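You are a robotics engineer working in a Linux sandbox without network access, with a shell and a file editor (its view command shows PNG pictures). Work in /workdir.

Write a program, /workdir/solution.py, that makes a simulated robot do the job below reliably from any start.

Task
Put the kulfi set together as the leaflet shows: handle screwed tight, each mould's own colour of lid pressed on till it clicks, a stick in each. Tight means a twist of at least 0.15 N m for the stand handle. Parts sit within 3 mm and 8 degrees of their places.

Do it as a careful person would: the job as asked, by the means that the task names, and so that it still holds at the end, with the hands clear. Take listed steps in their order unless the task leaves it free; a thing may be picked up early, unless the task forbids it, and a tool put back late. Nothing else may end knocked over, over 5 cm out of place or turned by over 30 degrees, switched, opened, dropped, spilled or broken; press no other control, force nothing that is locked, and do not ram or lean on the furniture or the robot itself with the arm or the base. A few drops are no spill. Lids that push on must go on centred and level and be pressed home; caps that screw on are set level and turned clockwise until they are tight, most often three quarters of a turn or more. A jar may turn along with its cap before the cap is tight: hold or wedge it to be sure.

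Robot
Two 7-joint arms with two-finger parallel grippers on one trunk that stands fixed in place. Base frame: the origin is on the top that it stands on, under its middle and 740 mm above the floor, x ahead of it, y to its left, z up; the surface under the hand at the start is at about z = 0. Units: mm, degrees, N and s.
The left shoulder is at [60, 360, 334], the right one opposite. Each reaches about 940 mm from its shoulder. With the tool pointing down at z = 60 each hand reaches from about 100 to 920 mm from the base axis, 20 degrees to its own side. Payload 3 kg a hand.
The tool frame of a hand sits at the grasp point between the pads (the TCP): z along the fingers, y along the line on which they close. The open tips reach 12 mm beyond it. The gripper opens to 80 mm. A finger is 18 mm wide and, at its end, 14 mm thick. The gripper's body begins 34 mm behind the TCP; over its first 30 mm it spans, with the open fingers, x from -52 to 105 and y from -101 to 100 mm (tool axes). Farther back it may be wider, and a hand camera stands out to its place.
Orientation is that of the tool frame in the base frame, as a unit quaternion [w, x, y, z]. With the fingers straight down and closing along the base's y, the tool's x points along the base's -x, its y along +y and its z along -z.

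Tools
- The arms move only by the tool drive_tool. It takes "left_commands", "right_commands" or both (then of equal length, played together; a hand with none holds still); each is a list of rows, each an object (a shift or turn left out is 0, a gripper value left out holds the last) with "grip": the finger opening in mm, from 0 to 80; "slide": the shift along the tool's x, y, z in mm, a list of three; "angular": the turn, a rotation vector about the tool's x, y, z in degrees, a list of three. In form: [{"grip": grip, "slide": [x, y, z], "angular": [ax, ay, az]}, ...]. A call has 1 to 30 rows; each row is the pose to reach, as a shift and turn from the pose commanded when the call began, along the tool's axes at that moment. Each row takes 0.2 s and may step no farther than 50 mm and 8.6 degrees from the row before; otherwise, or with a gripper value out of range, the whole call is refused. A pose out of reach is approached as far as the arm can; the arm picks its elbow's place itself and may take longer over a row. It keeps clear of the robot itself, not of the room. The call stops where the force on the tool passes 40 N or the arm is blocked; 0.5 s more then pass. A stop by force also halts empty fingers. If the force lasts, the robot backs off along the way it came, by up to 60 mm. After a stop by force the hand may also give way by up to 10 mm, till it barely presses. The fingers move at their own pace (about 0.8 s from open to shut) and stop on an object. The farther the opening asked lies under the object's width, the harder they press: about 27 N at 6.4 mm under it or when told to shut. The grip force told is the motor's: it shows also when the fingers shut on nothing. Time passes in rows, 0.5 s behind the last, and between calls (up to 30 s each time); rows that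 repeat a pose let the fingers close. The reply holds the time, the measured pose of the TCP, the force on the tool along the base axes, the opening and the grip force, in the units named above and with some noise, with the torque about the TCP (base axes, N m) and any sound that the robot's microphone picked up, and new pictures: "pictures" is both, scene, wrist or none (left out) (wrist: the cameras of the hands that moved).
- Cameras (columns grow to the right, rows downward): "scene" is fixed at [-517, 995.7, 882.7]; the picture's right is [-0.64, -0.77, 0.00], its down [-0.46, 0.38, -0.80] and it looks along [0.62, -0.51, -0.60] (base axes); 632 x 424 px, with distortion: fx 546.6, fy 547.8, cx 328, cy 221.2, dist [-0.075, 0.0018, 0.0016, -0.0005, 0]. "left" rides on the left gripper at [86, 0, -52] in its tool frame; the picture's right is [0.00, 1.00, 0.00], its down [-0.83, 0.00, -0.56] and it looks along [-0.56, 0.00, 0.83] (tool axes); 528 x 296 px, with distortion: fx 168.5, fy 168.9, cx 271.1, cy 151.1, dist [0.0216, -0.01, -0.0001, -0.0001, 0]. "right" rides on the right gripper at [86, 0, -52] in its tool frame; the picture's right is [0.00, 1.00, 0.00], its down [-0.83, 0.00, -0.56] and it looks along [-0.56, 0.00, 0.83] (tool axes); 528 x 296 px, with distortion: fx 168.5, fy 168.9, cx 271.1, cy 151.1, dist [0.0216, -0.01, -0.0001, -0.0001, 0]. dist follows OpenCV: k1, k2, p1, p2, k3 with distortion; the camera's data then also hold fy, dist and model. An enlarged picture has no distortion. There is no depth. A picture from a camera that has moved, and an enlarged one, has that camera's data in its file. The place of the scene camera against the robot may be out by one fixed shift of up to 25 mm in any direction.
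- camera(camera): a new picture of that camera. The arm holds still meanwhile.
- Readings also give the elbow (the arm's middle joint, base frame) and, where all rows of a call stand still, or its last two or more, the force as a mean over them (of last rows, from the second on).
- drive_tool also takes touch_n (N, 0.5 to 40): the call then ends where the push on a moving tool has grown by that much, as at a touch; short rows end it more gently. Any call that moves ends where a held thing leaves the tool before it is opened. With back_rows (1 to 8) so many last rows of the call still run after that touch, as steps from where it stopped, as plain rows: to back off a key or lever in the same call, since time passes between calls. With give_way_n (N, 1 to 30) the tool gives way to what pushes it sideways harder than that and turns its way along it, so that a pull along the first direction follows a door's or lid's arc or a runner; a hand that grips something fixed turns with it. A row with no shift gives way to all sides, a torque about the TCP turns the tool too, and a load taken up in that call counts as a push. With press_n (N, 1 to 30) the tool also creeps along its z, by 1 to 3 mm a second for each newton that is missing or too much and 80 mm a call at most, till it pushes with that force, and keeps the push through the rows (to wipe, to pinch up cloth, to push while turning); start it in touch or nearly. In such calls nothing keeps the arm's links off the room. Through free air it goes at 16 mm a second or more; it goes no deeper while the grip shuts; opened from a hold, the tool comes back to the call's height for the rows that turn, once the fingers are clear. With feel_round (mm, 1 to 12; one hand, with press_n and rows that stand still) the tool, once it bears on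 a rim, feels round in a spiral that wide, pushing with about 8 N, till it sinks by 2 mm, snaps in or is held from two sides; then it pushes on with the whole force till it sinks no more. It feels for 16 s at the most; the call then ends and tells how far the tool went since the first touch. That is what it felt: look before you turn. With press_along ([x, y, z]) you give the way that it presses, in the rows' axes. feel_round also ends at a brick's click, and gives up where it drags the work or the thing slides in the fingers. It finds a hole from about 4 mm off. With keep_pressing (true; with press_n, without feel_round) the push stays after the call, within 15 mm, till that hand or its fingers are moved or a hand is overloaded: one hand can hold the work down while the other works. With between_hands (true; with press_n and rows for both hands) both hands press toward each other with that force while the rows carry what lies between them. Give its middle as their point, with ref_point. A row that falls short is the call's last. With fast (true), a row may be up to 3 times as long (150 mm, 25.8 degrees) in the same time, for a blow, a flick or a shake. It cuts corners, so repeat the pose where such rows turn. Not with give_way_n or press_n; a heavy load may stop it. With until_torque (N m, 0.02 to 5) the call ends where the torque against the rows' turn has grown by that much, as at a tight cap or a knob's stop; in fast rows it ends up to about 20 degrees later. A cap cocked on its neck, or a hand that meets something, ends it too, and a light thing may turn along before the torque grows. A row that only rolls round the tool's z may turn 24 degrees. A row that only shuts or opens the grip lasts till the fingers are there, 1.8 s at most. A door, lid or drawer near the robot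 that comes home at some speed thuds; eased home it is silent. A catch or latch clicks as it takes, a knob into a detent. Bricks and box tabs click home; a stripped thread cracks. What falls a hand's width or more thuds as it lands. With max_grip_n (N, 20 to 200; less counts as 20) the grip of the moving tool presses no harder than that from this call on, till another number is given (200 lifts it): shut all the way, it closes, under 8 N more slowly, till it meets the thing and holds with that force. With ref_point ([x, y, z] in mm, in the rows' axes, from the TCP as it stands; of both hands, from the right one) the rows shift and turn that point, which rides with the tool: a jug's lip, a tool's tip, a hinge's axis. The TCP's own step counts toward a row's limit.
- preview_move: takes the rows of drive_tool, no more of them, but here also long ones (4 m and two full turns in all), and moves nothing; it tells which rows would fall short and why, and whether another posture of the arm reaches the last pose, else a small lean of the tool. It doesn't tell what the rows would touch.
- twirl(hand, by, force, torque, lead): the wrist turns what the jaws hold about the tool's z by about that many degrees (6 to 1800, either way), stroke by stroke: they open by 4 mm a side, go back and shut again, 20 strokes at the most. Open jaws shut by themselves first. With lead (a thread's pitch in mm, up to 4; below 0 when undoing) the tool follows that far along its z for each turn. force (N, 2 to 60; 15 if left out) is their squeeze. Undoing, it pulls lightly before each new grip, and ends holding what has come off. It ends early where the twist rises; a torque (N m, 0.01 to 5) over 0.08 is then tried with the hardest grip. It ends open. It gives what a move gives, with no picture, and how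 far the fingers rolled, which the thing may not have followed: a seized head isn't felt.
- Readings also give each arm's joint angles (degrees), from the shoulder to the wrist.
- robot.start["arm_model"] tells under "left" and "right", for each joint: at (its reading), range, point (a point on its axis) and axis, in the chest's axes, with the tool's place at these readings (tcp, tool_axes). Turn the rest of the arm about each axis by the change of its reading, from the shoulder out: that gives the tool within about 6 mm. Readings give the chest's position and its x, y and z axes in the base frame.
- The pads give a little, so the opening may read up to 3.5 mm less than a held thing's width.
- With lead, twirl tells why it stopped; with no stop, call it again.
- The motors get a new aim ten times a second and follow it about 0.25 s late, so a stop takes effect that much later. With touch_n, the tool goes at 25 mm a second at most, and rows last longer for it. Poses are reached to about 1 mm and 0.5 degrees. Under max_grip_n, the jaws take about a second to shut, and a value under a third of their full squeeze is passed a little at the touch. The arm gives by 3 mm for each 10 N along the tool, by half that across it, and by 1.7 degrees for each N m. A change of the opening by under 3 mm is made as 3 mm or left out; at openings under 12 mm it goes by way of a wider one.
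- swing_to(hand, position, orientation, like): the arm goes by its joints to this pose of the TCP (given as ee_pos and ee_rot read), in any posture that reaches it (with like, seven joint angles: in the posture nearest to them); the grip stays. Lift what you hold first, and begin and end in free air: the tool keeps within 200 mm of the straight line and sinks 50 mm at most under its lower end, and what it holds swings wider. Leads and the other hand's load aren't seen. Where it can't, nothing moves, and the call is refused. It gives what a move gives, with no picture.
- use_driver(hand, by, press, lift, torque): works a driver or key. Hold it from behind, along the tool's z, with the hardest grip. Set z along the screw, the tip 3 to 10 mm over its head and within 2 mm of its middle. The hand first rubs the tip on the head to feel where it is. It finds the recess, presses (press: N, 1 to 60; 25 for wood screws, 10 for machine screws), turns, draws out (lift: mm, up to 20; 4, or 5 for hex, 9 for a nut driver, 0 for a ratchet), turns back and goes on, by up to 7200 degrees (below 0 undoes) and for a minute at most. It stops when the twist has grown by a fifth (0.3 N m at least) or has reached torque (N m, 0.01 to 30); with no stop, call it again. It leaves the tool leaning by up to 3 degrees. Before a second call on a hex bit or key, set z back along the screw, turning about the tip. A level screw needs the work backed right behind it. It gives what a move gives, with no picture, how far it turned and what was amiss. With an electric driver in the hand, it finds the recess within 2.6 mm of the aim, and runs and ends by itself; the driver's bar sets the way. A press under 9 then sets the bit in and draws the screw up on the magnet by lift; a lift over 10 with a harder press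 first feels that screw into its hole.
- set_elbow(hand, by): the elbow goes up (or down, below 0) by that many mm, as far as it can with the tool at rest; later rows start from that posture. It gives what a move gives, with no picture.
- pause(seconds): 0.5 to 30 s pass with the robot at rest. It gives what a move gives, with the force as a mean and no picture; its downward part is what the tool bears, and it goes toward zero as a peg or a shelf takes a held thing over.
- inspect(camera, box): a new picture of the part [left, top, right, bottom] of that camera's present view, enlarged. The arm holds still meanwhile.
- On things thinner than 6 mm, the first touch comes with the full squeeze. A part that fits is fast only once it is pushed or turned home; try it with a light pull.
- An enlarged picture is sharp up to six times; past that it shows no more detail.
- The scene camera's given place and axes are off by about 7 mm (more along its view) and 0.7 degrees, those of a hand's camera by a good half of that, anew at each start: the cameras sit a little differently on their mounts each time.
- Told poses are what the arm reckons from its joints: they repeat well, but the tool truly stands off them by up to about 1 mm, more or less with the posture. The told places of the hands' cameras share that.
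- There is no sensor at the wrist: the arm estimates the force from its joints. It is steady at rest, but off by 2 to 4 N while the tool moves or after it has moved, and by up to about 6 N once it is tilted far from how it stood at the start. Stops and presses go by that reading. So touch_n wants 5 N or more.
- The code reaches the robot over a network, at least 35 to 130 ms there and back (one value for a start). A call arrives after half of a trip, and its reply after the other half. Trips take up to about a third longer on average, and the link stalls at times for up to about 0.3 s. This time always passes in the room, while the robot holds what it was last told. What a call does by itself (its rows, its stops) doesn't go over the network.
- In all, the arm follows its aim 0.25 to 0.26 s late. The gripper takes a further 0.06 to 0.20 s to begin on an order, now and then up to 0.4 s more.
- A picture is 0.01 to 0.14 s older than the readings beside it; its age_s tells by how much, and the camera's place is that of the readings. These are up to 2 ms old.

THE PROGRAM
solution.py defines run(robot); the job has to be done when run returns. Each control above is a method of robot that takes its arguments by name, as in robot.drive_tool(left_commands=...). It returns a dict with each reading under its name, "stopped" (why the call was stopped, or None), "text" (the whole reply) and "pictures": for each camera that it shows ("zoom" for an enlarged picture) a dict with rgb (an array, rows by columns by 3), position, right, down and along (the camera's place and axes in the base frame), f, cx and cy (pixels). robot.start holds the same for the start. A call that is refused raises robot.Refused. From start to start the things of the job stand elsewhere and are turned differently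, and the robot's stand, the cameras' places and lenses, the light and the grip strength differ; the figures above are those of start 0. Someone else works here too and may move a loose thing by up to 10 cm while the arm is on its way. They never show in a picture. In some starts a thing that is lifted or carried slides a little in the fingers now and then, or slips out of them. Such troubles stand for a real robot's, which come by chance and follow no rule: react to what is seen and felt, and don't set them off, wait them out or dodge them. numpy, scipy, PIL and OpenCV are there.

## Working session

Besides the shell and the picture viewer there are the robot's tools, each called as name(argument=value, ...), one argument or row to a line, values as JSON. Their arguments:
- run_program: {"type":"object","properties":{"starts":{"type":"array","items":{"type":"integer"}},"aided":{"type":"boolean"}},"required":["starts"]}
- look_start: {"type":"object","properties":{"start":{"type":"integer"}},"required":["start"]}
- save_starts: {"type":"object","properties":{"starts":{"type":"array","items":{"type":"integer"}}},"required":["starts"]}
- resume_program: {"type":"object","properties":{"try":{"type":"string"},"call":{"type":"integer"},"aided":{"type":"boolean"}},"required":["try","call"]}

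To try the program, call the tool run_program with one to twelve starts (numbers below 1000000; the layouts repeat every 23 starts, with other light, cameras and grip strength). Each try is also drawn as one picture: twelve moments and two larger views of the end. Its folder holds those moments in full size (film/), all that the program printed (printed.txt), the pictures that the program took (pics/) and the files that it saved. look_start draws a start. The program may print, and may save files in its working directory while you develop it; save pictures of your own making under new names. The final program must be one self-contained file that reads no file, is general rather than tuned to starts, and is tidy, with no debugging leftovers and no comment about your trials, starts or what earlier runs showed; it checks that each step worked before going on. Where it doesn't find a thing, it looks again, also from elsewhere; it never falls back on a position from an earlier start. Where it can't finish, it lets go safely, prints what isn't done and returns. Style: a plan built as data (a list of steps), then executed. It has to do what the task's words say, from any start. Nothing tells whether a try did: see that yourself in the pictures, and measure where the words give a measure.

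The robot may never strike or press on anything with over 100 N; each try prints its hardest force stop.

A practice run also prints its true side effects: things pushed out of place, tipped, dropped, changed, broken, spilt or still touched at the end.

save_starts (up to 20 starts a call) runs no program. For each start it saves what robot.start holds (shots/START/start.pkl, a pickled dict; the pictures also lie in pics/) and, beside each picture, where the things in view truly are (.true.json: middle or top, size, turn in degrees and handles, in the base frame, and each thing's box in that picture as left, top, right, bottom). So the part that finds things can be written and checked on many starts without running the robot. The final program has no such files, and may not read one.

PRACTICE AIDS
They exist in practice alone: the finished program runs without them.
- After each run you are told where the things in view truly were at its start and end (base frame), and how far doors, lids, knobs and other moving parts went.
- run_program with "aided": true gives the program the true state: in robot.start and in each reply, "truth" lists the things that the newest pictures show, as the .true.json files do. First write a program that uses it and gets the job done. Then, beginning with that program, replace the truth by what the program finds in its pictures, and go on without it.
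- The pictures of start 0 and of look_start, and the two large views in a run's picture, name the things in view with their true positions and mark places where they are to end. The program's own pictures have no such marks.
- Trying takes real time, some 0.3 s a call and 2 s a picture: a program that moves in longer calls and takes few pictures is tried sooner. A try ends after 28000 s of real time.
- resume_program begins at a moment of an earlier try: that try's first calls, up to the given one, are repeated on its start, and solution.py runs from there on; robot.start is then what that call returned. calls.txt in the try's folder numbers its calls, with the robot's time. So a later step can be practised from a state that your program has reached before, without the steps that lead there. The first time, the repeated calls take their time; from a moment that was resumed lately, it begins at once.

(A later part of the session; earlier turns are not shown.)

run_program(
  starts=[19,1,3,5],
  aided=true,
)

```text
start 19: the program ran to its end; ended at 1247 s after 714 calls; force stops 0; side effects: none; picture: runs/020_start19/film.png
truly, at the start (base frame, mm): kulfi stand base middle [229.0, 209.0, 37.0], turned -78.0 degrees; mould holder middle [456.0, 126.0, 11.0], turned -69.0 degrees; kulfi mould middle [275.0, 355.0, 43.0], turned -89.0 degrees; bamboo stick middle [110.0, -31.0, 67.0], turned -69.0 degrees; kulfi mould middle [385.0, 394.0, 43.0], turned -83.0 degrees; bamboo stick middle [123.0, -63.0, 67.0], turned -69.0 degrees; kulfi mould middle [156.0, 515.0, 43.0], turned -114.0 degrees; bamboo stick middle [135.0, -94.0, 67.0], turned -69.0 degrees; kulfi mould middle [429.0, 522.0, 43.0], turned -64.0 degrees; bamboo stick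 middle [148.0, -126.0, 67.0], turned -69.0 degrees; kulfi mould middle [292.0, 518.0, 43.0], turned -64.0 degrees; bamboo stick middle [160.0, -158.0, 67.0], turned -69.0 degrees; kulfi mould middle [308.0, 603.0, 43.0], turned -97.0 degrees; bamboo stick middle [172.0, -189.0, 67.0], turned -69.0 degrees; stand handle middle [201.0, 410.0, 44.0], turned -118.0 degrees; mould lid middle [194.0, 41.0, 10.0], turned -90.0 degrees
truly, at the end (base frame, mm): kulfi stand base middle [357.0, 118.0, 37.0], turned -81.0 degrees; mould holder middle [358.0, 118.0, 55.0], turned -81.0 degrees; kulfi mould middle [348.0, 173.0, 49.0], turned -58.0 degrees; bamboo stick middle [110.0, -31.0, 67.0], turned -69.0 degrees; kulfi mould middle [305.0, 138.0, 49.0], turned 122.0 degrees; bamboo stick middle [366.0, 63.0, 73.0], turned -29.0 degrees; kulfi mould middle [314.0, 83.0, 49.0], turned 122.0 degrees; bamboo stick middle [348.0, 173.0, 73.0], turned -17.0 degrees; kulfi mould middle [365.0, 63.0, 49.0], turned -115.0 degrees; bamboo stick middle [305.0, 138.0, 73.0], turned -36.0 degrees; kulfi mould middle [410.0, 97.0, 49.0], turned -67.0 degrees; bamboo stick middle [402.0, 152.0, 73.0], turned 13.0 degrees; kulfi mould middle [401.0, 152.0, 49.0], turned 128.0 degrees; bamboo stick middle [411.0, 97.0, 73.0], turned -30.0 degrees; stand handle middle [357.0, 118.0, 110.0], turned -157.0 degrees; mould lid middle [365.0, 63.0, 91.0], turned -28.0 degrees
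the yellow lid is not in the fingers
FAILED press a yellow lid on mould 6

start 1: the program ran to its end; ended at 1614 s after 993 calls; force stops 0; side effects: none; picture: runs/020_start1/film.png
truly, at the start (base frame, mm): kulfi stand base middle [237.0, 322.0, 37.0], turned -124.0 degrees; mould holder middle [455.0, 429.0, 11.0], turned -89.0 degrees; kulfi mould middle [319.0, 512.0, 43.0], turned -126.0 degrees; bamboo stick middle [155.0, 135.0, 67.0], turned -100.0 degrees; kulfi mould middle [250.0, 499.0, 43.0], turned -89.0 degrees; bamboo stick middle [149.0, 102.0, 67.0], turned -100.0 degrees; bamboo stick middle [143.0, 68.0, 67.0], turned -100.0 degrees; kulfi mould middle [275.0, 587.0, 43.0], turned -71.0 degrees; bamboo stick middle [137.0, 35.0, 67.0], turned -100.0 degrees; kulfi mould middle [383.0, 685.0, 43.0], turned -99.0 degrees; bamboo stick middle [131.0, 1.0, 67.0], turned -100.0 degrees; bamboo stick middle [126.0, -32.0, 67.0], turned -100.0 degrees; mould lid middle [272.0, 109.0, 10.0], turned -55.0 degrees; mould lid middle [360.0, 162.0, 10.0], turned -57.0 degrees; mould lid middle [258.0, 30.0, 10.0], turned -99.0 degrees; mould lid middle [245.0, -70.0, 10.0], turned -60.0 degrees
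truly, at the end (base frame, mm): kulfi stand base middle [418.0, 453.0, 37.0], turned -121.0 degrees; mould holder middle [418.0, 452.0, 55.0], turned -121.0 degrees; kulfi mould middle [391.0, 500.0, 49.0], turned -80.0 degrees; bamboo stick middle [155.0, 135.0, 67.0], turned -100.0 degrees; kulfi mould middle [361.0, 453.0, 49.0], turned -18.0 degrees; bamboo stick middle [361.0, 453.0, 73.0], turned -24.0 degrees; kulfi mould middle [447.0, 502.0, 49.0], turned -32.0 degrees; bamboo stick middle [185.0, 0.0, 3.0], turned 150.0 degrees; kulfi mould middle [444.0, 404.0, 49.0], turned -120.0 degrees; bamboo stick middle [445.0, 404.0, 73.0], turned -36.0 degrees; kulfi mould middle [473.0, 451.0, 49.0], turned -94.0 degrees; bamboo stick middle [387.0, 288.0, 3.0], turned -117.0 degrees; kulfi mould middle [389.0, 405.0, 49.0], turned 174.0 degrees; bamboo stick middle [473.0, 451.0, 73.0], turned -26.0 degrees; stand handle middle [418.0, 453.0, 110.0], turned -144.0 degrees; mould lid middle [391.0, 500.0, 91.0], turned 170.0 degrees
the yellow lid is not in the fingers
the pink lid is not in the fingers
FAILED press a yellow lid on mould 6
the stick is not in the fingers
FAILED put a stick in lid 3
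FAILED put a stick in lid 4
the stick is not in the fingers

start 3: the program ran to its end; ended at 1337 s after 939 calls; force stops 1, the hardest at 40 N; side effects: none; picture: runs/020_start3/film.png
truly, at the start (base frame, mm): kulfi stand base middle [224.0, 332.0, 37.0], turned -98.0 degrees; mould holder middle [432.0, 311.0, 11.0], turned -78.0 degrees; kulfi mould middle [182.0, 476.0, 43.0], turned -62.0 degrees; bamboo stick middle [187.0, 133.0, 67.0], turned -96.0 degrees; kulfi mould middle [395.0, 600.0, 43.0], turned -128.0 degrees; bamboo stick middle [183.0, 99.0, 67.0], turned -96.0 degrees; kulfi mould middle [188.0, 647.0, 43.0], turned -105.0 degrees; bamboo stick middle [180.0, 65.0, 67.0], turned -96.0 degrees; kulfi mould middle [436.0, 679.0, 43.0], turned -57.0 degrees; bamboo stick middle [176.0, 31.0, 67.0], turned -96.0 degrees; kulfi mould middle [199.0, 735.0, 43.0], turned -74.0 degrees; bamboo stick middle [173.0, -3.0, 67.0], turned -96.0 degrees; kulfi mould middle [307.0, 643.0, 43.0], turned -58.0 degrees; bamboo stick middle [169.0, -37.0, 67.0], turned -96.0 degrees; stand handle middle [112.0, 646.0, 44.0], turned -57.0 degrees; mould lid middle [283.0, 199.0, 10.0], turned -96.0 degrees
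truly, at the end (base frame, mm): kulfi stand base middle [410.0, 481.0, 37.0], turned -99.0 degrees; mould holder middle [410.0, 481.0, 55.0], turned -99.0 degrees; kulfi mould middle [419.0, 537.0, 49.0], turned 13.0 degrees; bamboo stick middle [187.0, 133.0, 67.0], turned -96.0 degrees; kulfi mould middle [366.0, 515.0, 49.0], turned 175.0 degrees; bamboo stick middle [183.0, 99.0, 67.0], turned -96.0 degrees; kulfi mould middle [357.0, 461.0, 49.0], turned 103.0 degrees; bamboo stick middle [180.0, 65.0, 67.0], turned -96.0 degrees; kulfi mould middle [401.0, 425.0, 49.0], turned -144.0 degrees; bamboo stick middle [176.0, 31.0, 67.0], turned -96.0 degrees; kulfi mould middle [453.0, 445.0, 49.0], turned -130.0 degrees; bamboo stick middle [173.0, -3.0, 67.0], turned -96.0 degrees; kulfi mould middle [462.0, 502.0, 49.0], turned -31.0 degrees; bamboo stick middle [169.0, -37.0, 67.0], turned -96.0 degrees; stand handle middle [410.0, 481.0, 110.0], turned -76.0 degrees; mould lid middle [419.0, 537.0, 91.0], turned 0.0 degrees
FAILED press a green lid on mould 5
FAILED press a yellow lid on mould 6
FAILED put a stick in lid 1
FAILED put a stick in lid 2
FAILED put a stick in lid 3
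FAILED put a stick in lid 4

start 5: the program ran to its end; ended at 1080 s after 581 calls; force stops 0; side effects: none; picture: runs/020_start5/film.png
truly, at the start (base frame, mm): kulfi stand base middle [237.0, 359.0, 37.0], turned -72.0 degrees; mould holder middle [443.0, 253.0, 11.0], turned -87.0 degrees; kulfi mould middle [313.0, 525.0, 43.0], turned -119.0 degrees; bamboo stick middle [165.0, 138.0, 67.0], turned -81.0 degrees; kulfi mould middle [435.0, 536.0, 43.0], turned -78.0 degrees; bamboo stick middle [170.0, 104.0, 67.0], turned -81.0 degrees; kulfi mould middle [264.0, 638.0, 43.0], turned -71.0 degrees; bamboo stick middle [176.0, 71.0, 67.0], turned -81.0 degrees; kulfi mould middle [390.0, 669.0, 43.0], turned -89.0 degrees; bamboo stick middle [181.0, 37.0, 67.0], turned -81.0 degrees; kulfi mould middle [222.0, 774.0, 43.0], turned -119.0 degrees; bamboo stick middle [187.0, 4.0, 67.0], turned -81.0 degrees; kulfi mould middle [378.0, 744.0, 43.0], turned -51.0 degrees; bamboo stick middle [192.0, -30.0, 67.0], turned -81.0 degrees; mould lid middle [275.0, 134.0, 10.0], turned -71.0 degrees; mould lid middle [392.0, 107.0, 10.0], turned -84.0 degrees
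truly, at the end (base frame, mm): kulfi stand base middle [426.0, 251.0, 37.0], turned -71.0 degrees; mould holder middle [426.0, 251.0, 55.0], turned -11.0 degrees; kulfi mould middle [444.0, 198.0, 49.0], turned -173.0 degrees; bamboo stick middle [390.0, 210.0, 73.0], turned -84.0 degrees; kulfi mould middle [372.0, 261.0, 49.0], turned 114.0 degrees; bamboo stick middle [373.0, 262.0, 73.0], turned -132.0 degrees; kulfi mould middle [464.0, 292.0, 49.0], turned -42.0 degrees; bamboo stick middle [407.0, 305.0, 73.0], turned -36.0 degrees; kulfi mould middle [408.0, 305.0, 49.0], turned -155.0 degrees; bamboo stick middle [465.0, 292.0, 73.0], turned 13.0 degrees; kulfi mould middle [482.0, 239.0, 49.0], turned -125.0 degrees; bamboo stick middle [482.0, 239.0, 73.0], turned -23.0 degrees; kulfi mould middle [390.0, 209.0, 49.0], turned -155.0 degrees; bamboo stick middle [443.0, 199.0, 73.0], turned -29.0 degrees; stand handle middle [426.0, 251.0, 110.0], turned 166.0 degrees; mould lid middle [408.0, 305.0, 91.0], turned -78.0 degrees
```

```bash
cd /workdir; for s in 19 1 3 5; do echo == $s; grep -h 'TROUBLE\|PRINT\|thud\|take_stock' runs/020_start$s/log.txt | tail -n +3 | cut -c1-170 | sed 's/the arm stopped: stopped in //; s/; the commanded pose is now the measured one//; s/l-([0-9,-]*) bw([0-9,-]*)//' | head -32; done; grep -h 'force\|turn_handle\|torque' runs/020_start5/log.txt | head -40 | cut -c1-120
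```

```text
== 19
651   #366 stop row 15: the held thing left the tool ['heard: thud'] z 166.1 F [-0.7, -0.2, -0.1] gap 0.0
651 TROUBLE press a yellow lid on mould 3 row 15 (left hand): the held thing left the tool
651 PRINT the yellow lid is not in the fingers
672   take_stock missing []  ly(537,60)
681   take_stock missing []  ly(537,33)
684   take_stock missing []  ly(438,165)
687   take_stock missing [('lid', 'yellow')] 
710   take_stock missing [('lid', 'yellow')] 
824 TROUBLE press a yellow lid on mould 6 no lid can be taken
843   take_stock missing []  ly(537,60)
853   take_stock missing []  ly(537,33)
855   take_stock missing [('lid', 'yellow')] 
877   take_stock missing [('lid', 'yellow')] 
877 TROUBLE press a yellow lid on mould 6 no lid can be taken
896   take_stock missing []  ly(537,60)
903   take_stock missing []  ly(537,33)
905   take_stock missing [('lid', 'yellow')] 
928   take_stock missing [('lid', 'yellow')] 
928 TROUBLE press a yellow lid on mould 6 no lid can be taken
928 PRINT FAILED press a yellow lid on mould 6
947   take_stock missing []  ly(537,60)
954   take_stock missing []  ly(540,33)
956   take_stock missing [('lid', 'yellow')] 
978   take_stock missing [('lid', 'yellow')] 
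== 1
660   #387 stop row 26: the held thing left the tool ['heard: thud'] z 206.8 F [-2.0, 0.5, 1.9] gap 0.0
660 TROUBLE press a yellow lid on mould 3 row 26 (left hand): the held thing left the tool
660 PRINT the yellow lid is not in the fingers
679   take_stock missing []  ly(558,264)
686   take_stock missing [] 
694 TROUBLE press a yellow lid on mould 3 the yellow lid is not where it was
713   take_stock missing []  ly(381,-162)
726   take_stock missing [] 
787   #466 stop row 17: the held thing left the tool ['heard: thud'] z 207.1 F [-1.1, -0.7, 1.6] gap 0.0
787 TROUBLE press a pink lid on mould 4 row 17 (left hand): the held thing left the tool
787 PRINT the pink lid is not in the fingers
807   take_stock missing []  lp(381,243)
814   take_stock missing [] 
890 TROUBLE press a yellow lid on mould 6 row 6 (left hand): the force on the tool changed by as much as was asked; the commanded pose now lie
910   take_stock missing [] 
923 TROUBLE press a yellow lid on mould 6 row 6 (left hand): the force on the tool changed by as much as was asked; the commanded pose now lie
945   take_stock missing [] 
960 TROUBLE press a yellow lid on mould 6 row 6 (left hand): the force on the tool changed by as much as was asked; the commanded pose now lie
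960 PRINT FAILED press a yellow lid on mould 6
980   take_stock missing [] 
1068   #630 stop row 19: the held thing left the tool ['heard: thud'] z 241.0 F [-0.4, -1.1, 1.5] gap 0.0
1068 TROUBLE put a stick in lid 2 row 19 (left hand): the held thing left the tool
1068 PRINT the stick is not in the fingers
1087   take_stock missing []  sw(384,288,L)
1094   take_stock missing [] 
1195 TROUBLE put a stick in lid 3 the stick does not stay put in the fingers
1212   take_stock missing [] 
1231 TROUBLE put a stick in lid 3 the stick does not stay put in the fingers
1247   #750 stop row 10: the held thing left the tool ['heard: thud'] z 319.0 F [-1.7, 0.3, 1.1] gap 0.3
1247 TROUBLE put a stick in lid 3 the stick is not in the fingers
1247 PRINT FAILED put a stick in lid 3
1264   take_stock missing []  sw(408,276,L)
== 3
134 TROUBLE start the handle on its stud the handle is not where it was
151   take_stock missing []  hb(111,645)
164   take_stock missing [] 
682 TROUBLE press a green lid on mould 2 row 6 (left hand): the force on the tool changed by as much as was asked; the commanded pose now lies
702   take_stock missing [] 
864 TROUBLE press a green lid on mould 5 the green lid is not to be seen in the fingers
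882   take_stock missing [] 
894 TROUBLE press a green lid on mould 5 the green lid is not to be seen in the fingers
912   take_stock missing [] 
925 TROUBLE press a green lid on mould 5 the green lid is not to be seen in the fingers
925 PRINT FAILED press a green lid on mould 5
943   take_stock missing [] 
950 TROUBLE press a yellow lid on mould 6 the green lid is not to be seen in the fingers
969   take_stock missing [] 
975 TROUBLE press a yellow lid on mould 6 the green lid is not to be seen in the fingers
993   take_stock missing [] 
1001 TROUBLE press a yellow lid on mould 6 the green lid is not to be seen in the fingers
1001 PRINT FAILED press a yellow lid on mould 6
1020   take_stock missing [] 
1026 TROUBLE put a stick in lid 1 the green lid is not to be seen in the fingers
1044   take_stock missing [] 
1051 TROUBLE put a stick in lid 1 the green lid is not to be seen in the fingers
1070   take_stock missing [] 
1076 TROUBLE put a stick in lid 1 the green lid is not to be seen in the fingers
1076 PRINT FAILED put a stick in lid 1
1094   take_stock missing [] 
1102 TROUBLE put a stick in lid 2 the green lid is not to be seen in the fingers
1123   take_stock missing [] 
1130 TROUBLE put a stick in lid 2 the green lid is not to be seen in the fingers
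1152   take_stock missing [] 
1159 TROUBLE put a stick in lid 2 the green lid is not to be seen in the fingers
1159 PRINT FAILED put a stick in lid 2
== 5
179   #119 force [-4.5, -1.0, 14.0] twist 0.15 grip 24.2 z 156.4
186   #120 force [0.2, -5.6, 11.6] twist 0.08 grip 24.9 z 155.7
189   turn_handle stop False turned 209
204   #131 force [-10.3, -0.2, 22.9] twist 0.19 grip 25.6 z 152.9
210   #132 force [-6.3, -2.2, 18.8] twist 0.1 grip 24.9 z 152.1
214   turn_handle stop False turned 436
227   #142 force [-8.2, -1.3, 22.1] twist 0.25 grip 24.8 z 152.2
233   #143 force [-6.9, -2.0, 20.0] twist 0.16 grip 25.3 z 151.0
236   turn_handle stop False turned 664
251   #154 force [-8.0, 0.5, 22.3] twist 0.29 grip 25.0 z 151.3
258   #155 force [-4.7, -0.7, 17.8] twist 0.12 grip 25.7 z 150.7
261   turn_handle stop False turned 893
274   #165 force [-10.0, 0.0, 22.8] twist 0.22 grip 25.5 z 150.4
280   #166 force [-5.9, -2.4, 15.6] twist 0.18 grip 25.0 z 149.4
285   turn_handle stop False turned 1121
298   #176 force [-7.8, -2.2, 23.7] twist 0.27 grip 25.3 z 150.2
304   #177 force [-6.3, -2.4, 19.6] twist 0.19 grip 24.6 z 149.1
307   turn_handle stop False turned 1349
321   #187 force [-9.0, -1.4, 23.7] twist 0.29 grip 25.0 z 149.8
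325   #188 stop row 18: the torque grew by the amount asked; the commanded pose is now the measured one [] z 148.4 F [-0
327   turn_handle stop True turned 1481
339   #197 force [-7.0, -0.8, 20.3] twist 0.27 grip 25.0 z 148.8
341   #198 stop row 4: the torque grew by the amount asked; the commanded pose is now the measured one [] z 147.9 F [-1.
343   turn_handle stop True turned 1486
```

View /workdir/runs/020_start5/film.png

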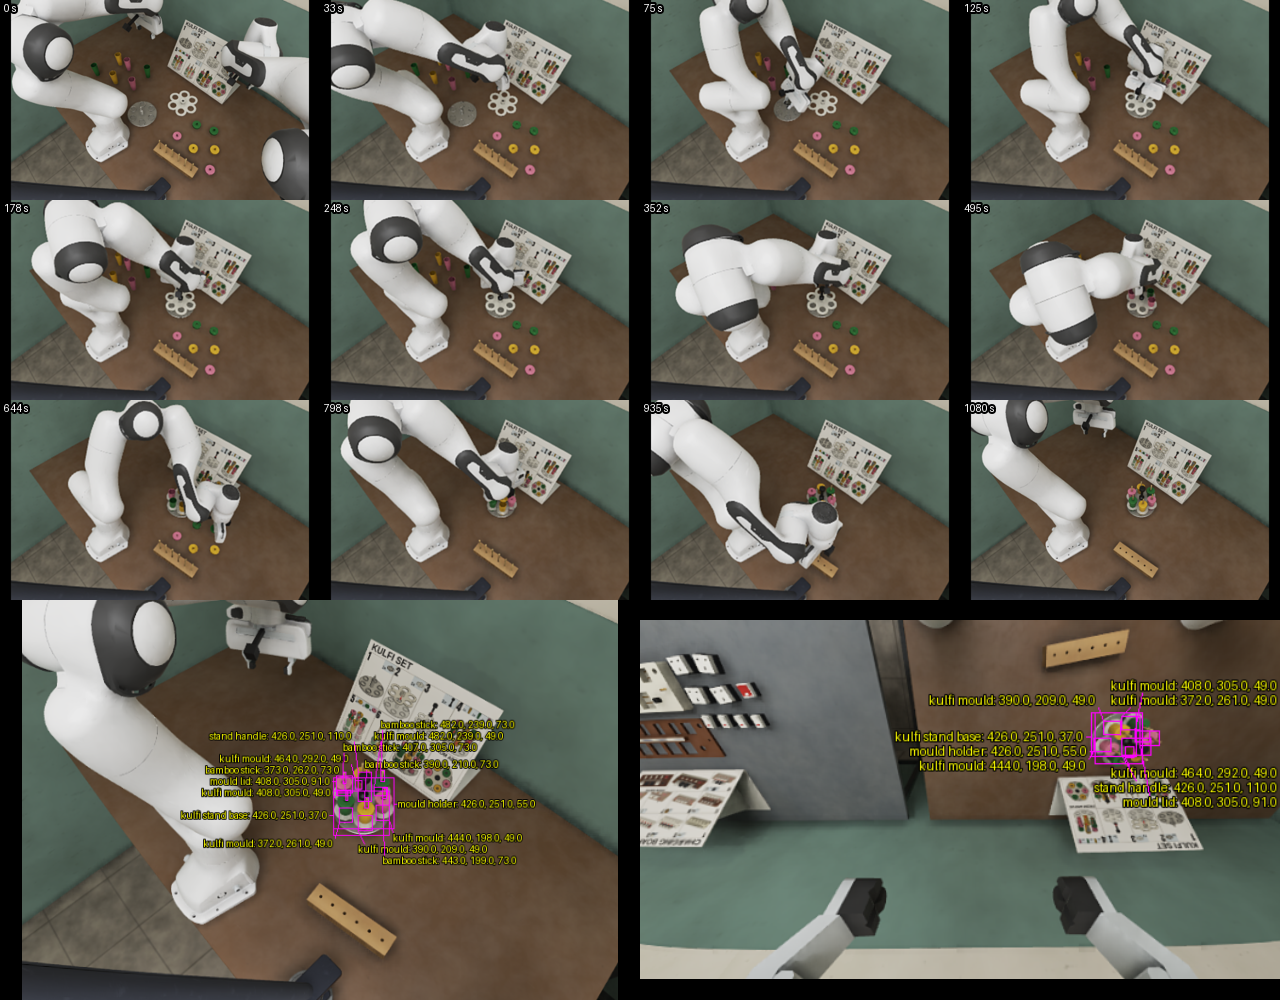

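```bash
cd /workdir && sed -n '/^6[4-9][0-9] /p' runs/020_start19/log.txt | grep -v '320 ' | cut -c1-150 | head -16; echo; sed -n '/^6[5-9][0-9] /p;/^81[0-9] /p;/^88[0-9] /p' runs/020_start1/log.txt | grep -v '320 ' | cut -c1-150; echo;  sed -n '/^6[78][0-9] /p;/^8[4-6][0-9] /p' runs/020_start3/log.txt | grep -v '320 ' | cut -c1-150
```

```text
644   take_hold yellow lid at [ 356.9 -124.2   -0.2] gap 12.5
651   #366 stop row 15: the held thing left the tool; the commanded pose is now the measured one ['heard: thud'] z 166.1 F [-0.7, -0.2, -0.1] gap 0.0
651 TROUBLE press a yellow lid on mould 3 the arm stopped: stopped in row 15 (left hand): the held thing left the tool; the commanded pose is now the 
651 PRINT the yellow lid is not in the fingers
672   take_stock missing [] l-(718,268) bw(141,-111) ly(537,60)
681   go [-32 555 133   0   0   0] q=[ 24  19   8 126  -5  35   4] e607 off=[0.  0.  0.1]
681   fit61 #390 None lid q=0.25 d=[-1.4  0.5 -0. ] [ 0.4 -0.1  0. ] 
681   take_stock missing [] l-(718,268) bw(141,-111) ly(537,33)
684   go [-34 569 133   0   0   0] q=[ 25  21   9 123  -6  37   4] e600 off=[-0.2 -0.4 -0.3]
684   fit62 #393 None lid q=0.08 d=[-3.8 14.2  0.1] [0. 0. 0.] 
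684   take_stock missing [] l-(718,268) bw(141,-111) ly(438,165)
687   go [-28 417 133  31   0   0] q=[ 24   1   4 153   0  26  30] e649 off=[-0.5 -0.2  0.4]
687   fit63 #396 None lid q=0.00 d=[0. 0. 0.] [0. 0. 0.] 
687   take_stock missing [('lid', 'yellow')] l-(718,268) bw(141,-111)
692   go [-45 500 340 -30   0  20] q=[ 37   2  12 112  -9  84 -24] e647 off=[-0.6 -0.   0.6]
696   go [-25 290 300   0   0  45] q=[ 27 -12  -2 137   0 100   0] e660 off=[0.3 0.2 0. ]

660   #387 stop row 26: the held thing left the tool; the commanded pose is now the measured one ['heard: thud'] z 206.8 F [-2.0, 0.5, 1.9] gap 0.0
660 TROUBLE press a yellow lid on mould 3 the arm stopped: stopped in row 26 (left hand): the held thing left the tool; the commanded pose is now the 
660 PRINT the yellow lid is not in the fingers
679   take_stock missing [] l-(709,222) bw(141,54) ly(558,264)
686   go [-11 498 133   0   0   0] q=[-16  12  26 138 -10  31   8] e626 off=[-0.3 -0.4 -0.8]
686   fit67 #409 None lid q=0.46 d=[3.8 1.4 1.2] [-0.3 -0.8  0. ] | err [2.8 0.4 0.8] tilt 180
686   take_stock missing [] l-(709,222) bw(141,54)
686 STEP #409 press a yellow lid on mould 3 cpu 97
694   go [-58 525  25 -14   0   0] q=[ 17  28  39 130 -35  32  10] e582 off=[-0.3 -0.3 -0.8]
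694   fit68 #412 yellow lid q=0.12 d=[ 7.4 -7.5  0. ] [-0. -0. -0.] 
694 TROUBLE press a yellow lid on mould 3 the yellow lid is not where it was
814   go [-20 332 133   0   0   0] q=[ 25 -12  -6 168  -3  24   2] e660 off=[-0.1 -0.2  0.3]
814   fit75 #488 None lid q=0.79 d=[-0.5  1.1 -0. ] [-0.1  0.4 -0. ] | err [-0.5  1.1 -0.4] tilt 0
814   take_stock missing [] l-(709,222) bw(141,54)
814 STEP #488 press a pink lid on mould 4 cpu 120
881   fit83 #525 green lid q=0.54 d=[-1.  -0.2 -0.5] [ 0.2 -0.2 -0. ] 
881 STEP #525 press a yellow lid on mould 6 cpu 133
887   go [ -11  510   29 -145    0   25] q=[ 41  23 -35 140 -62   1 -83] e600 off=[-0.3  0.2 -0.4]
887   fit84 #529 yellow lid q=0.50 d=[-4.9 -0.4  0.1] [-0.  0. -0.] 

678   go [-38 404  25 -10   0   0] q=[ -5  11  39 154 -22  18   6] e633 off=[-0.2 -0.4  0. ]
678   fit68 #412 green lid q=0.66 d=[-1.5 -1.8  0.1] [0. 0. 0.] 
682   #414 stop row 6:  [] z 25.8 F [0.1, 2.3, 1.1] gap 25.7
682 TROUBLE press a green lid on mould 2 the arm stopped: stopped in row 6 (left hand): the force on the tool changed by as much as was asked; the com
841   go [ -59  392   25 -109    0    0] q=[  5  11  48 156 -27  18 -89] e634 off=[ 0.1  0.4 -0.3]
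841   fit83 #510 green lid q=0.54 d=[-2.1 -0.6 -0.1] [-0. -0. -0.] 
845   #513 stop row 1: the force on the tool passed its limit at 40 N (the readings are from after the stop); the commanded pose is now  [] z 25.7 F [
845   take_hold green lid at [258.9  23.4  -0.1] gap 13.3
864   go [ 27 343 108  75   0   0] q=[-80 -30  61 163  42  41  46] e628 off=[ 0.5 -0.4 -0.4]
864   fit84 #519 green lid q=0.08 d=[-0.1  0.   0.3] [ 0. -0. -0.] 
864   fit85 #520 green lid q=0.17 d=[ 7.5  0.  16.3] [-0.  27.4  0. ] 
864 TROUBLE press a green lid on mould 5 the green lid is not to be seen in the fingers
```

```bash
cd /workdir && python3 dev/sf.py v/a.png 4 400 020_start19:61n 020_start1:67n,84n,83 020_start3:68,83,84n,85n,15,16,17,19 020_start5:50,51,52,53; sed -n '/STEP.*lid on mould 1/,/STEP.*lid on mould 3/p;/STEP.*stick in lid 1/,/STEP.*stick in lid 3/p' runs/020_start5/log.txt | cut -c1-150
```

```text
592 STEP #339 press a pink lid on mould 1 cpu 77
604   go [-66 493  25  -6   0   0] q=[-82 -20 151 138  22  26 -22] e605 off=[-0.3 -0.1 -0.1]
604   fit56 #344 pink lid q=0.78 d=[1.2 2.6 0.4] [-0.  0. -0.] 
609   take_hold pink lid at [262.2 -87.4   0.4] gap 13.1
616   go [-23 418 109 -13   0   0] q=[-40 -11  65 152  18  34 -26] e651 off=[-0.4  0.5 -0. ]
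616   fit57 #351 pink lid q=0.76 d=[-0.9  0.2  1.7] [ 0.1 -2.1  0. ] 
616   fit58 #352 pink mould q=0.85 d=[-0.6 -0.1  0.1] [0. 0. 0.] | err [ 0.8 -0.5  1.3] tilt 0
623   #355 stop row 13:  [] z 108.2 F [0.2, -1.6, 0.8] gap 13.1
623   lower 0.8
625   #356 stop row 8:  ['heard: snap'] z 106.6 F [-0.1, -1.9, 1.1] gap 13.1
628   fit59 #359 pink lid q=0.75 d=[ 0.6  0.4 -0.5] [0.1 0.1 0. ] 
628 STEP #359 press a green lid on mould 2 cpu 84
638   go [-43 501  25  -5   0   0] q=[ -8  28  47 134 -41  32  23] e585 off=[-0.2  0.4 -0.1]
638   fit60 #363 green lid q=0.73 d=[0. 1. 0.] [ 0.  0. -0.] 
642   take_hold green lid at [429.  22.   0.] gap 12.5
650   go [-16 439 108  40   0   0] q=[-34  -3  50 149   4  33  37] e652 off=[ 0.3 -0.3 -0. ]
650   fit61 #370 green lid q=0.64 d=[0.4 0.4 1.1] [ 0.1  2.4 -0. ] 
650   fit62 #371 green mould q=0.86 d=[0.1 0.5 0.1] [-0. -0.  0.] | err [0.6 0.8 1. ] tilt 0
657   #374 stop row 13:  [] z 108.1 F [-0.9, -1.6, 1.8] gap 12.5
657   lower 1.2
659   #375 stop row 9:  ['heard: snap'] z 106.9 F [-1.7, -0.8, 1.6] gap 12.5
662   fit63 #378 green lid q=0.87 d=[ 0.5  0.2 -0.3] [-0.   0.1 -0. ] 
662 STEP #378 press a yellow lid on mould 3 cpu 93
810 STEP #464 put a stick in lid 1 cpu 121
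832   go [-71 412 120 -13   0   0] q=[ 27 -11  46 153  14  35 -23] e655 off=[-0.2  0.4 -0.3]
832   fit82 #468 stick q=0.75 d=[-0.4 -0.5 -0.1] [-0. -0. -0.] | err [ 0.9 -0.4 -0.6] tilt 0
837   take_hold stick at [192.9 -30.4   3.9] gap 5.4
846   go [-23 417 127 -10   0   0] q=[  2 -16  21 150   8  46 -16] e659 off=[-0.4  0.6 -0.4]
846   fit83 #475 stick q=0.85 d=[-0.3  0.3  0.8] [ 0.1 -0.8  0. ] | err [1.4 0.5 1.2] tilt 0
846   fit84 #476 pink lid q=0.70 d=[ 0.1  0.6 -0. ] [0. 0. 0.] 
858   #480 stop row 9:  [] z 126.2 F [0.3, -1.9, 0.3] gap 5.4
858   lower -0.7
861   fit85 #483 stick q=0.75 d=[-0.8  0.4 -0.3] [ 0.4  0.1 -0. ] | err [ 0.7 -0.   0.4] tilt 0
861 STEP #483 put a stick in lid 2 cpu 143
881   go [-70 379 120 -14   0   0] q=[ 34 -17  40 159  19  35 -27] e655 off=[ 0.1  0.4 -0.2]
881   fit86 #487 stick q=0.90 d=[-0.6 -0.3 -0.1] [ 0. -0.  0.] | err [ 0.4 -0.7 -0.6] tilt 0
886   take_hold stick at [187.4   3.3   3.9] gap 5.4
896   go [-16 439 127 -11   0   0] q=[  2 -12  14 146   4  45 -14] e660 off=[-0.3  0.7 -0. ]
896   fit87 #494 stick q=0.85 d=[0.6 0.2 3.3] [-0.1  0.3  0. ] | err [0.3 0.2 2.9] tilt 0
896   fit88 #495 green lid q=0.80 d=[ 0.4  0.2 -0.1] [ 0.  0. -0.] 
908   #499 stop row 8:  [] z 125.9 F [-0.2, -2.4, 0.4] gap 5.4
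908   lower 1.8
910   fit89 #502 stick q=0.80 d=[-0.1  0.4  0. ] [-0.3 -0.5  0. ] | err [0.6 0.4 0.6] tilt 0
910 STEP #502 put a stick in lid 3 cpu 163
```

View /workdir/v/a.png

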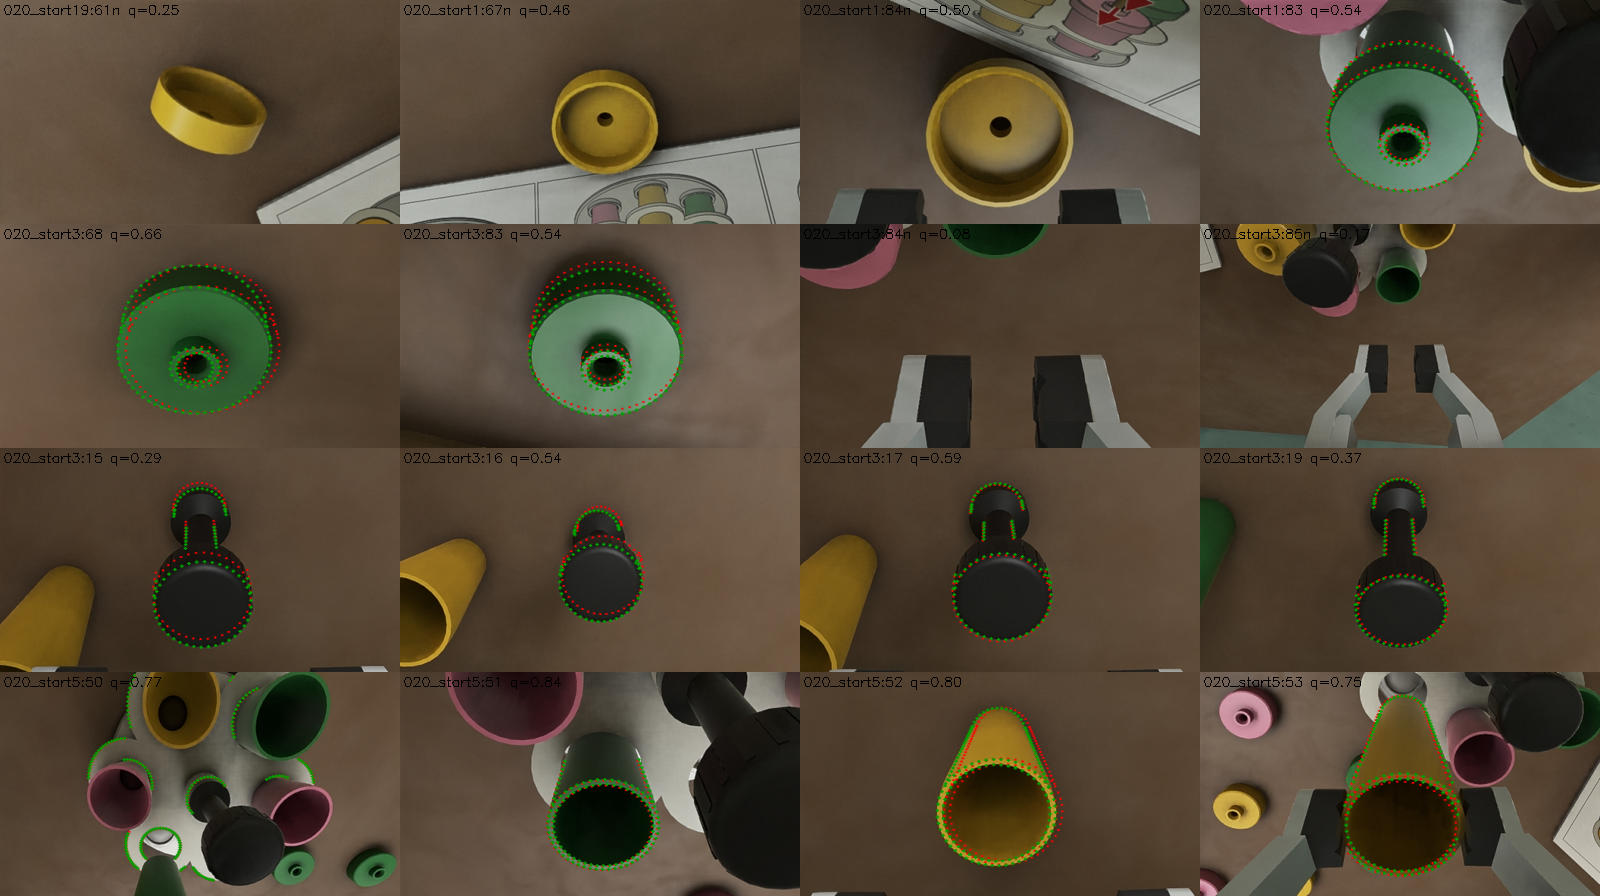

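```bash
cd /workdir && wc -l src/*.py dev/*.py && cat src/a_geometry.py
```

```text
   256 src/a_geometry.py
  1365 src/all.py
   240 src/b_vision.py
   189 src/c_arm.py
   680 src/d_job.py
    18 dev/b1.py
    82 dev/dbg.py
    26 dev/e1.py
    12 dev/e10.py
    24 dev/e2.py
    21 dev/e3.py
    11 dev/e4.py
    21 dev/e5.py
    11 dev/e6.py
    17 dev/e7.py
    17 dev/e8.py
    23 dev/e9.py
     6 dev/ed.py
    15 dev/g1.py
    51 dev/g2.py
    11 dev/grid.py
    14 dev/h1.py
     7 dev/leaf.py
    77 dev/lib0.py
    20 dev/m1.py
    28 dev/m2.py
    36 dev/m3.py
    17 dev/m4.py
    13 dev/mont.py
    15 dev/ranges.py
    28 dev/sf.py
    15 dev/st.py
    18 dev/sv.py
    32 dev/t1.py
     8 dev/t2.py
    55 dev/vis0.py
  3479 total
"""Put the kulfi set together as its leaflet shows.

The left arm does the work and its camera does the looking; the right arm is lifted out of the way.
Things are found by colour in wide pictures, then measured by fitting their edges in enlarged ones.
Lengths are in mm, angles in degrees, forces in N; a pose is a 4 x 4 matrix in the base frame.
"""
import functools
import itertools
from collections import namedtuple

import cv2
import numpy as np
from numpy.linalg import inv, norm
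from scipy.ndimage import gaussian_filter1d
from scipy.optimize import least_squares
from scipy.spatial import ConvexHull
from scipy.spatial.transform import Rotation


class Trouble(Exception):
    """A step did not work out; the robot looks round and tries again."""


# ---------------------------------------------------------------------------------------- poses

def pose(position=(0, 0, 0), turn=(0, 0, 0)):
    T = np.eye(4)
    T[:3, :3] = Rotation.from_rotvec(turn, degrees=True).as_matrix()
    T[:3, 3] = position
    return T


def spin(angle):
    return pose(turn=(0, 0, angle))


def raised(T, height):
    return pose((0, 0, height)) @ T


def moved(T, points):
    return points @ T[:3, :3].T + T[:3, 3]


def unit(v):
    return v / (norm(v, axis=-1, keepdims=True) + 1e-9)


def direction(angle):
    a = np.radians(angle)
    return np.stack([np.cos(a), np.sin(a), 0 * a], -1)


def bearing(v):
    return np.degrees(np.arctan2(v[1], v[0]))


def wrapped(angle, middle=0.0, period=360.0):
    return (angle - middle + period / 2) % period + middle - period / 2


def lean(T):
    """The angle between the pose's z axis and the vertical."""
    return np.degrees(np.arccos(np.clip(T[2, 2], -1, 1)))


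def upright(T):
    """The pose at the same place and heading, with its z axis straight up."""
    return pose(T[:3, 3], (0, 0, bearing(T[:3, 0])))


def ramp(x, low, high):
    return np.clip((x - low) / (high - low), 0, 1)


# --------------------------------------------------------------------------------------- shapes

def ring(radius, z, centre=(0, 0, 0), start=0, span=360):
    """Points on a level arc, and the arc's direction at each."""
    count = int(np.clip(radius * span / 130, 20, 72))
    angles = start + span * (np.arange(count) + 0.5) / count
    return np.add(centre, (0, 0, z)) + radius * direction(angles), direction(angles + 90)


class Shape:
    """A solid in its own frame: `distance` is below zero inside, `bounds` are two opposite corners."""

    def skin(self):
        """Points spread over the surface."""
        step = max(3.0, np.ptp(self.bounds, axis=0).max() / 40)
        axes = [np.arange(low - step / 2, high + step, step) for low, high in self.bounds.T]
        points = np.stack(np.meshgrid(*axes), -1).reshape(-1, 3)
        gap = self.distance(points)
        near = (gap > -0.2 * step) & (gap < 0.9 * step)
        points, gap = points[near], gap[near]
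        slope = np.stack([self.distance(points + 0.01 * e) - gap for e in np.eye(3)], -1)
        return points - gap[:, None] * unit(slope)


class Prism(Shape):
    """A convex outline in the x-z plane, drawn out from y0 to y1."""

    def __init__(self, outline, y0, y1):
        self.corners = np.array([(x, y, z) for x, z in outline for y in (y0, y1)], float)
        self.planes = np.unique(ConvexHull(self.corners).equations.round(6), axis=0)
        self.bounds = np.array([self.corners.min(0), self.corners.max(0)])

    def distance(self, points):
        return (points @ self.planes[:, :3].T + self.planes[:, 3]).max(-1)


def box(x0, x1, y0, y1, z0, z1):
    return Prism([(x0, z0), (x1, z0), (x1, z1), (x0, z1)], y0, y1)


class Lathe(Shape):
    """A round solid from its (radius, z) profile, with the rings and walls that show as edges."""

    def __init__(self, profile, rings=(), walls=()):
        self.radii, self.heights = np.array(profile, float).T
        self.section = np.array([(0, profile[0][1]), *profile, (0, profile[-1][1])], float)
        self.radius, self.height = self.radii.max(), self.heights[-1]
        self.bounds = np.array([(-self.radius, -self.radius, 0), (self.radius, self.radius, self.height)])
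        self.rings, self.walls = list(rings), [(profile[k], profile[k + 1]) for k in walls]

    def distance(self, points):
        r, z = np.hypot(points[..., 0], points[..., 1]), points[..., 2]
        gap = np.inf
        for (r0, z0), (dr, dz) in zip(self.section, np.diff(self.section, axis=0)):
            t = np.clip(((r - r0) * dr + (z - z0) * dz) / (dr * dr + dz * dz), 0, 1)
            gap = np.minimum(gap, np.hypot(r - r0 - t * dr, z - z0 - t * dz))
        return np.where(r < np.interp(z, self.heights, self.radii, left=0, right=0), -gap, gap)

    def lying(self):
        """The pose on its side, with its middle over the origin and its top end towards x."""
        slope = np.degrees(np.arctan2(self.radius - self.radii[0], self.heights[self.radii.argmax()]))
        return pose((-self.height / 2, 0, self.radii[0]), (0, 90 - slope, 0))

    def edges(self, eye):
        """Edge points and edge directions for a camera at `eye`."""
        lines = list(self.rings)
        for (r0, z0), (r1, z1) in self.walls:
            grazing = (r0 + (r1 - r0) / (z1 - z0) * (eye[2] - z0)) / np.hypot(eye[0], eye[1])
            if abs(grazing) < 0.9:
                t = np.linspace(0.08, 0.92, int(np.clip((z1 - z0) / 4, 3, 20)))[:, None]
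                for side in (-1, 1):
                    out = direction(bearing(eye) + side * np.degrees(np.arccos(grazing)))
                    a, b = r0 * out + (0, 0, z0), r1 * out + (0, 0, z1)
                    lines.append((a + t * (b - a), unit(b - a) + 0 * t))
        return [np.concatenate(column) for column in zip(*lines)]


SEATS = [56 * direction(60.0 * k) for k in range(6)]


class Holder(Lathe):
    """A hub on a plate of six rings."""

    def __init__(self):
        rings = [ring(14, 22)]
        for k, seat in enumerate(SEATS):
            rings += [ring(17.15, 4, seat), ring(30.1, 4, seat, 60 * k - 85, 170)]
        super().__init__([(14, 0), (14, 22)], rings)
        self.radius = 86.1
        self.bounds[:, :2] = [[-self.radius], [self.radius]]

    def distance(self, points):
        x, y, z = np.moveaxis(points, -1, 0)
        to_seat = np.min([np.hypot(x - seat[0], y - seat[1]) for seat in SEATS], 0)
        in_plan = np.maximum(np.minimum(to_seat - 30.1, np.hypot(x, y) - 45), 17.15 - to_seat)
        return np.minimum(np.maximum(in_plan, abs(z - 2) - 2), super().distance(points))


SHAPES = {
    'base': Lathe([(77.8, 0), (77.8, 4.7), (10.5, 4.7), (10.5, 44), (7.5, 44), (7.5, 60), (3, 65), (3, 74)],
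                  [ring(77.8, 4.7, start=a, span=120) for a in (0, 120, 240)]
                  + [ring(15, 10.5, seat) for seat in SEATS]),
    'holder': Holder(),
    'handle': Lathe([(12, 0), (12, 10), (6, 17), (6, 66), (15, 75), (15, 86.5), (13.5, 88)],
                    [ring(12, 0.3), ring(14.6, 87.3)], [0, 2, 4]),
    'mould': Lathe([(13.4, 0), (19, 85)], [ring(13.4, 0), ring(19, 85), ring(17.2, 85)], [0]),
    'lid': Lathe([(21.9, 0), (21.9, 13), (6.8, 13), (6.8, 19.2)],
                 [ring(21.9, 0), ring(21.9, 13), ring(6.8, 19.2), ring(5.1, 19.2)], [0]),
    'stick': Lathe([(3, 0), (3, 125)], [ring(3, 0), ring(3, 125)], [0]),
    'block': box(-107, 107, -25, 25, 0, 39),
    'leaflet': Prism([(0, 0), (143, 280), (260, 280), (260, 0)], -220, 220),
    'leaflet foot': box(0, 40, -208, 208, 0, 10),
    'arm foot': Lathe([(95, 0), (95, 125), (70, 150), (70, 330)]),
    'arm heel': Prism([(-155, 0), (-155, 70), (-70, 130), (-30, 130), (-30, 0)], -85, 85),
    'pole': Lathe([(45, 0), (45, 100), (20, 100), (20, 520)]),
    'pole plate': box(-115, 78, -30, 30, 95, 135),
}
BLOCK_HOLES = [pose((34 * (k - 2.5), 0, 4)) for k in range(6)]


class Thing:
    def __init__(self, kind, T, colour=None):
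        self.kind, self.T, self.colour, self.shape = kind, T, colour, SHAPES[kind]

    def __str__(self):
        return f'{self.colour} {self.kind}' if self.kind in ('mould', 'lid') else self.kind

    @property
    def place(self):
        return self.T[:3, 3]

    @property
    def middle(self):
        return moved(self.T, self.shape.bounds.mean(0))

    @property
    def fallen(self):
        return lean(self.T) > 45

    @property
    def skin(self):
        return moved(self.T, self.shape.skin)

    def resembles(self, other):
        return ((self.kind, self.colour, self.fallen) == (other.kind, other.colour, other.fallen)
                and norm(self.middle - other.middle) < 15)

    def distance(self, points):
        return self.shape.distance(moved(inv(self.T), points))

    def edges(self, eye):
        points, tangents = self.shape.edges(moved(inv(self.T), eye))
        return moved(self.T, points), tangents @ self.T[:3, :3].T


SHOULDER = np.array([60.0, 360.0, 334.0])
FIXTURES = [Thing(kind, pose((60, y, 0))) for kind in ('arm foot', 'arm heel') for y in (360, -360)]
FIXTURES += [Thing('pole', pose()), Thing('pole plate', pose())]
PALM = [Prism([(-17, -34), (17, -34), (22, -60), (30, -90), (30, -110), (-30, -110), (-30, -90), (-22, -60)],
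              -101, 101),
        box(-52, -28, -15, 15, -82, -42), box(-50, 50, -50, 50, -265, -110)]
CAMERA = Prism([(70, -55), (88, -43), (107, -70), (88, -95), (30, -105), (30, -88)], -15, 15)


@functools.lru_cache(None)
def fingers(gap):
    """The two fingers in the tool's frame."""
    return [box(-9, 9, side * gap / 2, side * (gap / 2 + thick), top, bottom)
            for side in (-1, 1) for thick, top, bottom in ((14.5, -9, 11.5), (20, -17, -9), (26, -34, -17))]


def distance_to(solids, points):
    return functools.reduce(np.minimum, (solid.distance(points) for solid in solids), np.inf)


def overlaps(thing, others):
    return np.min(distance_to(others, thing.skin[::3])) < -5
```

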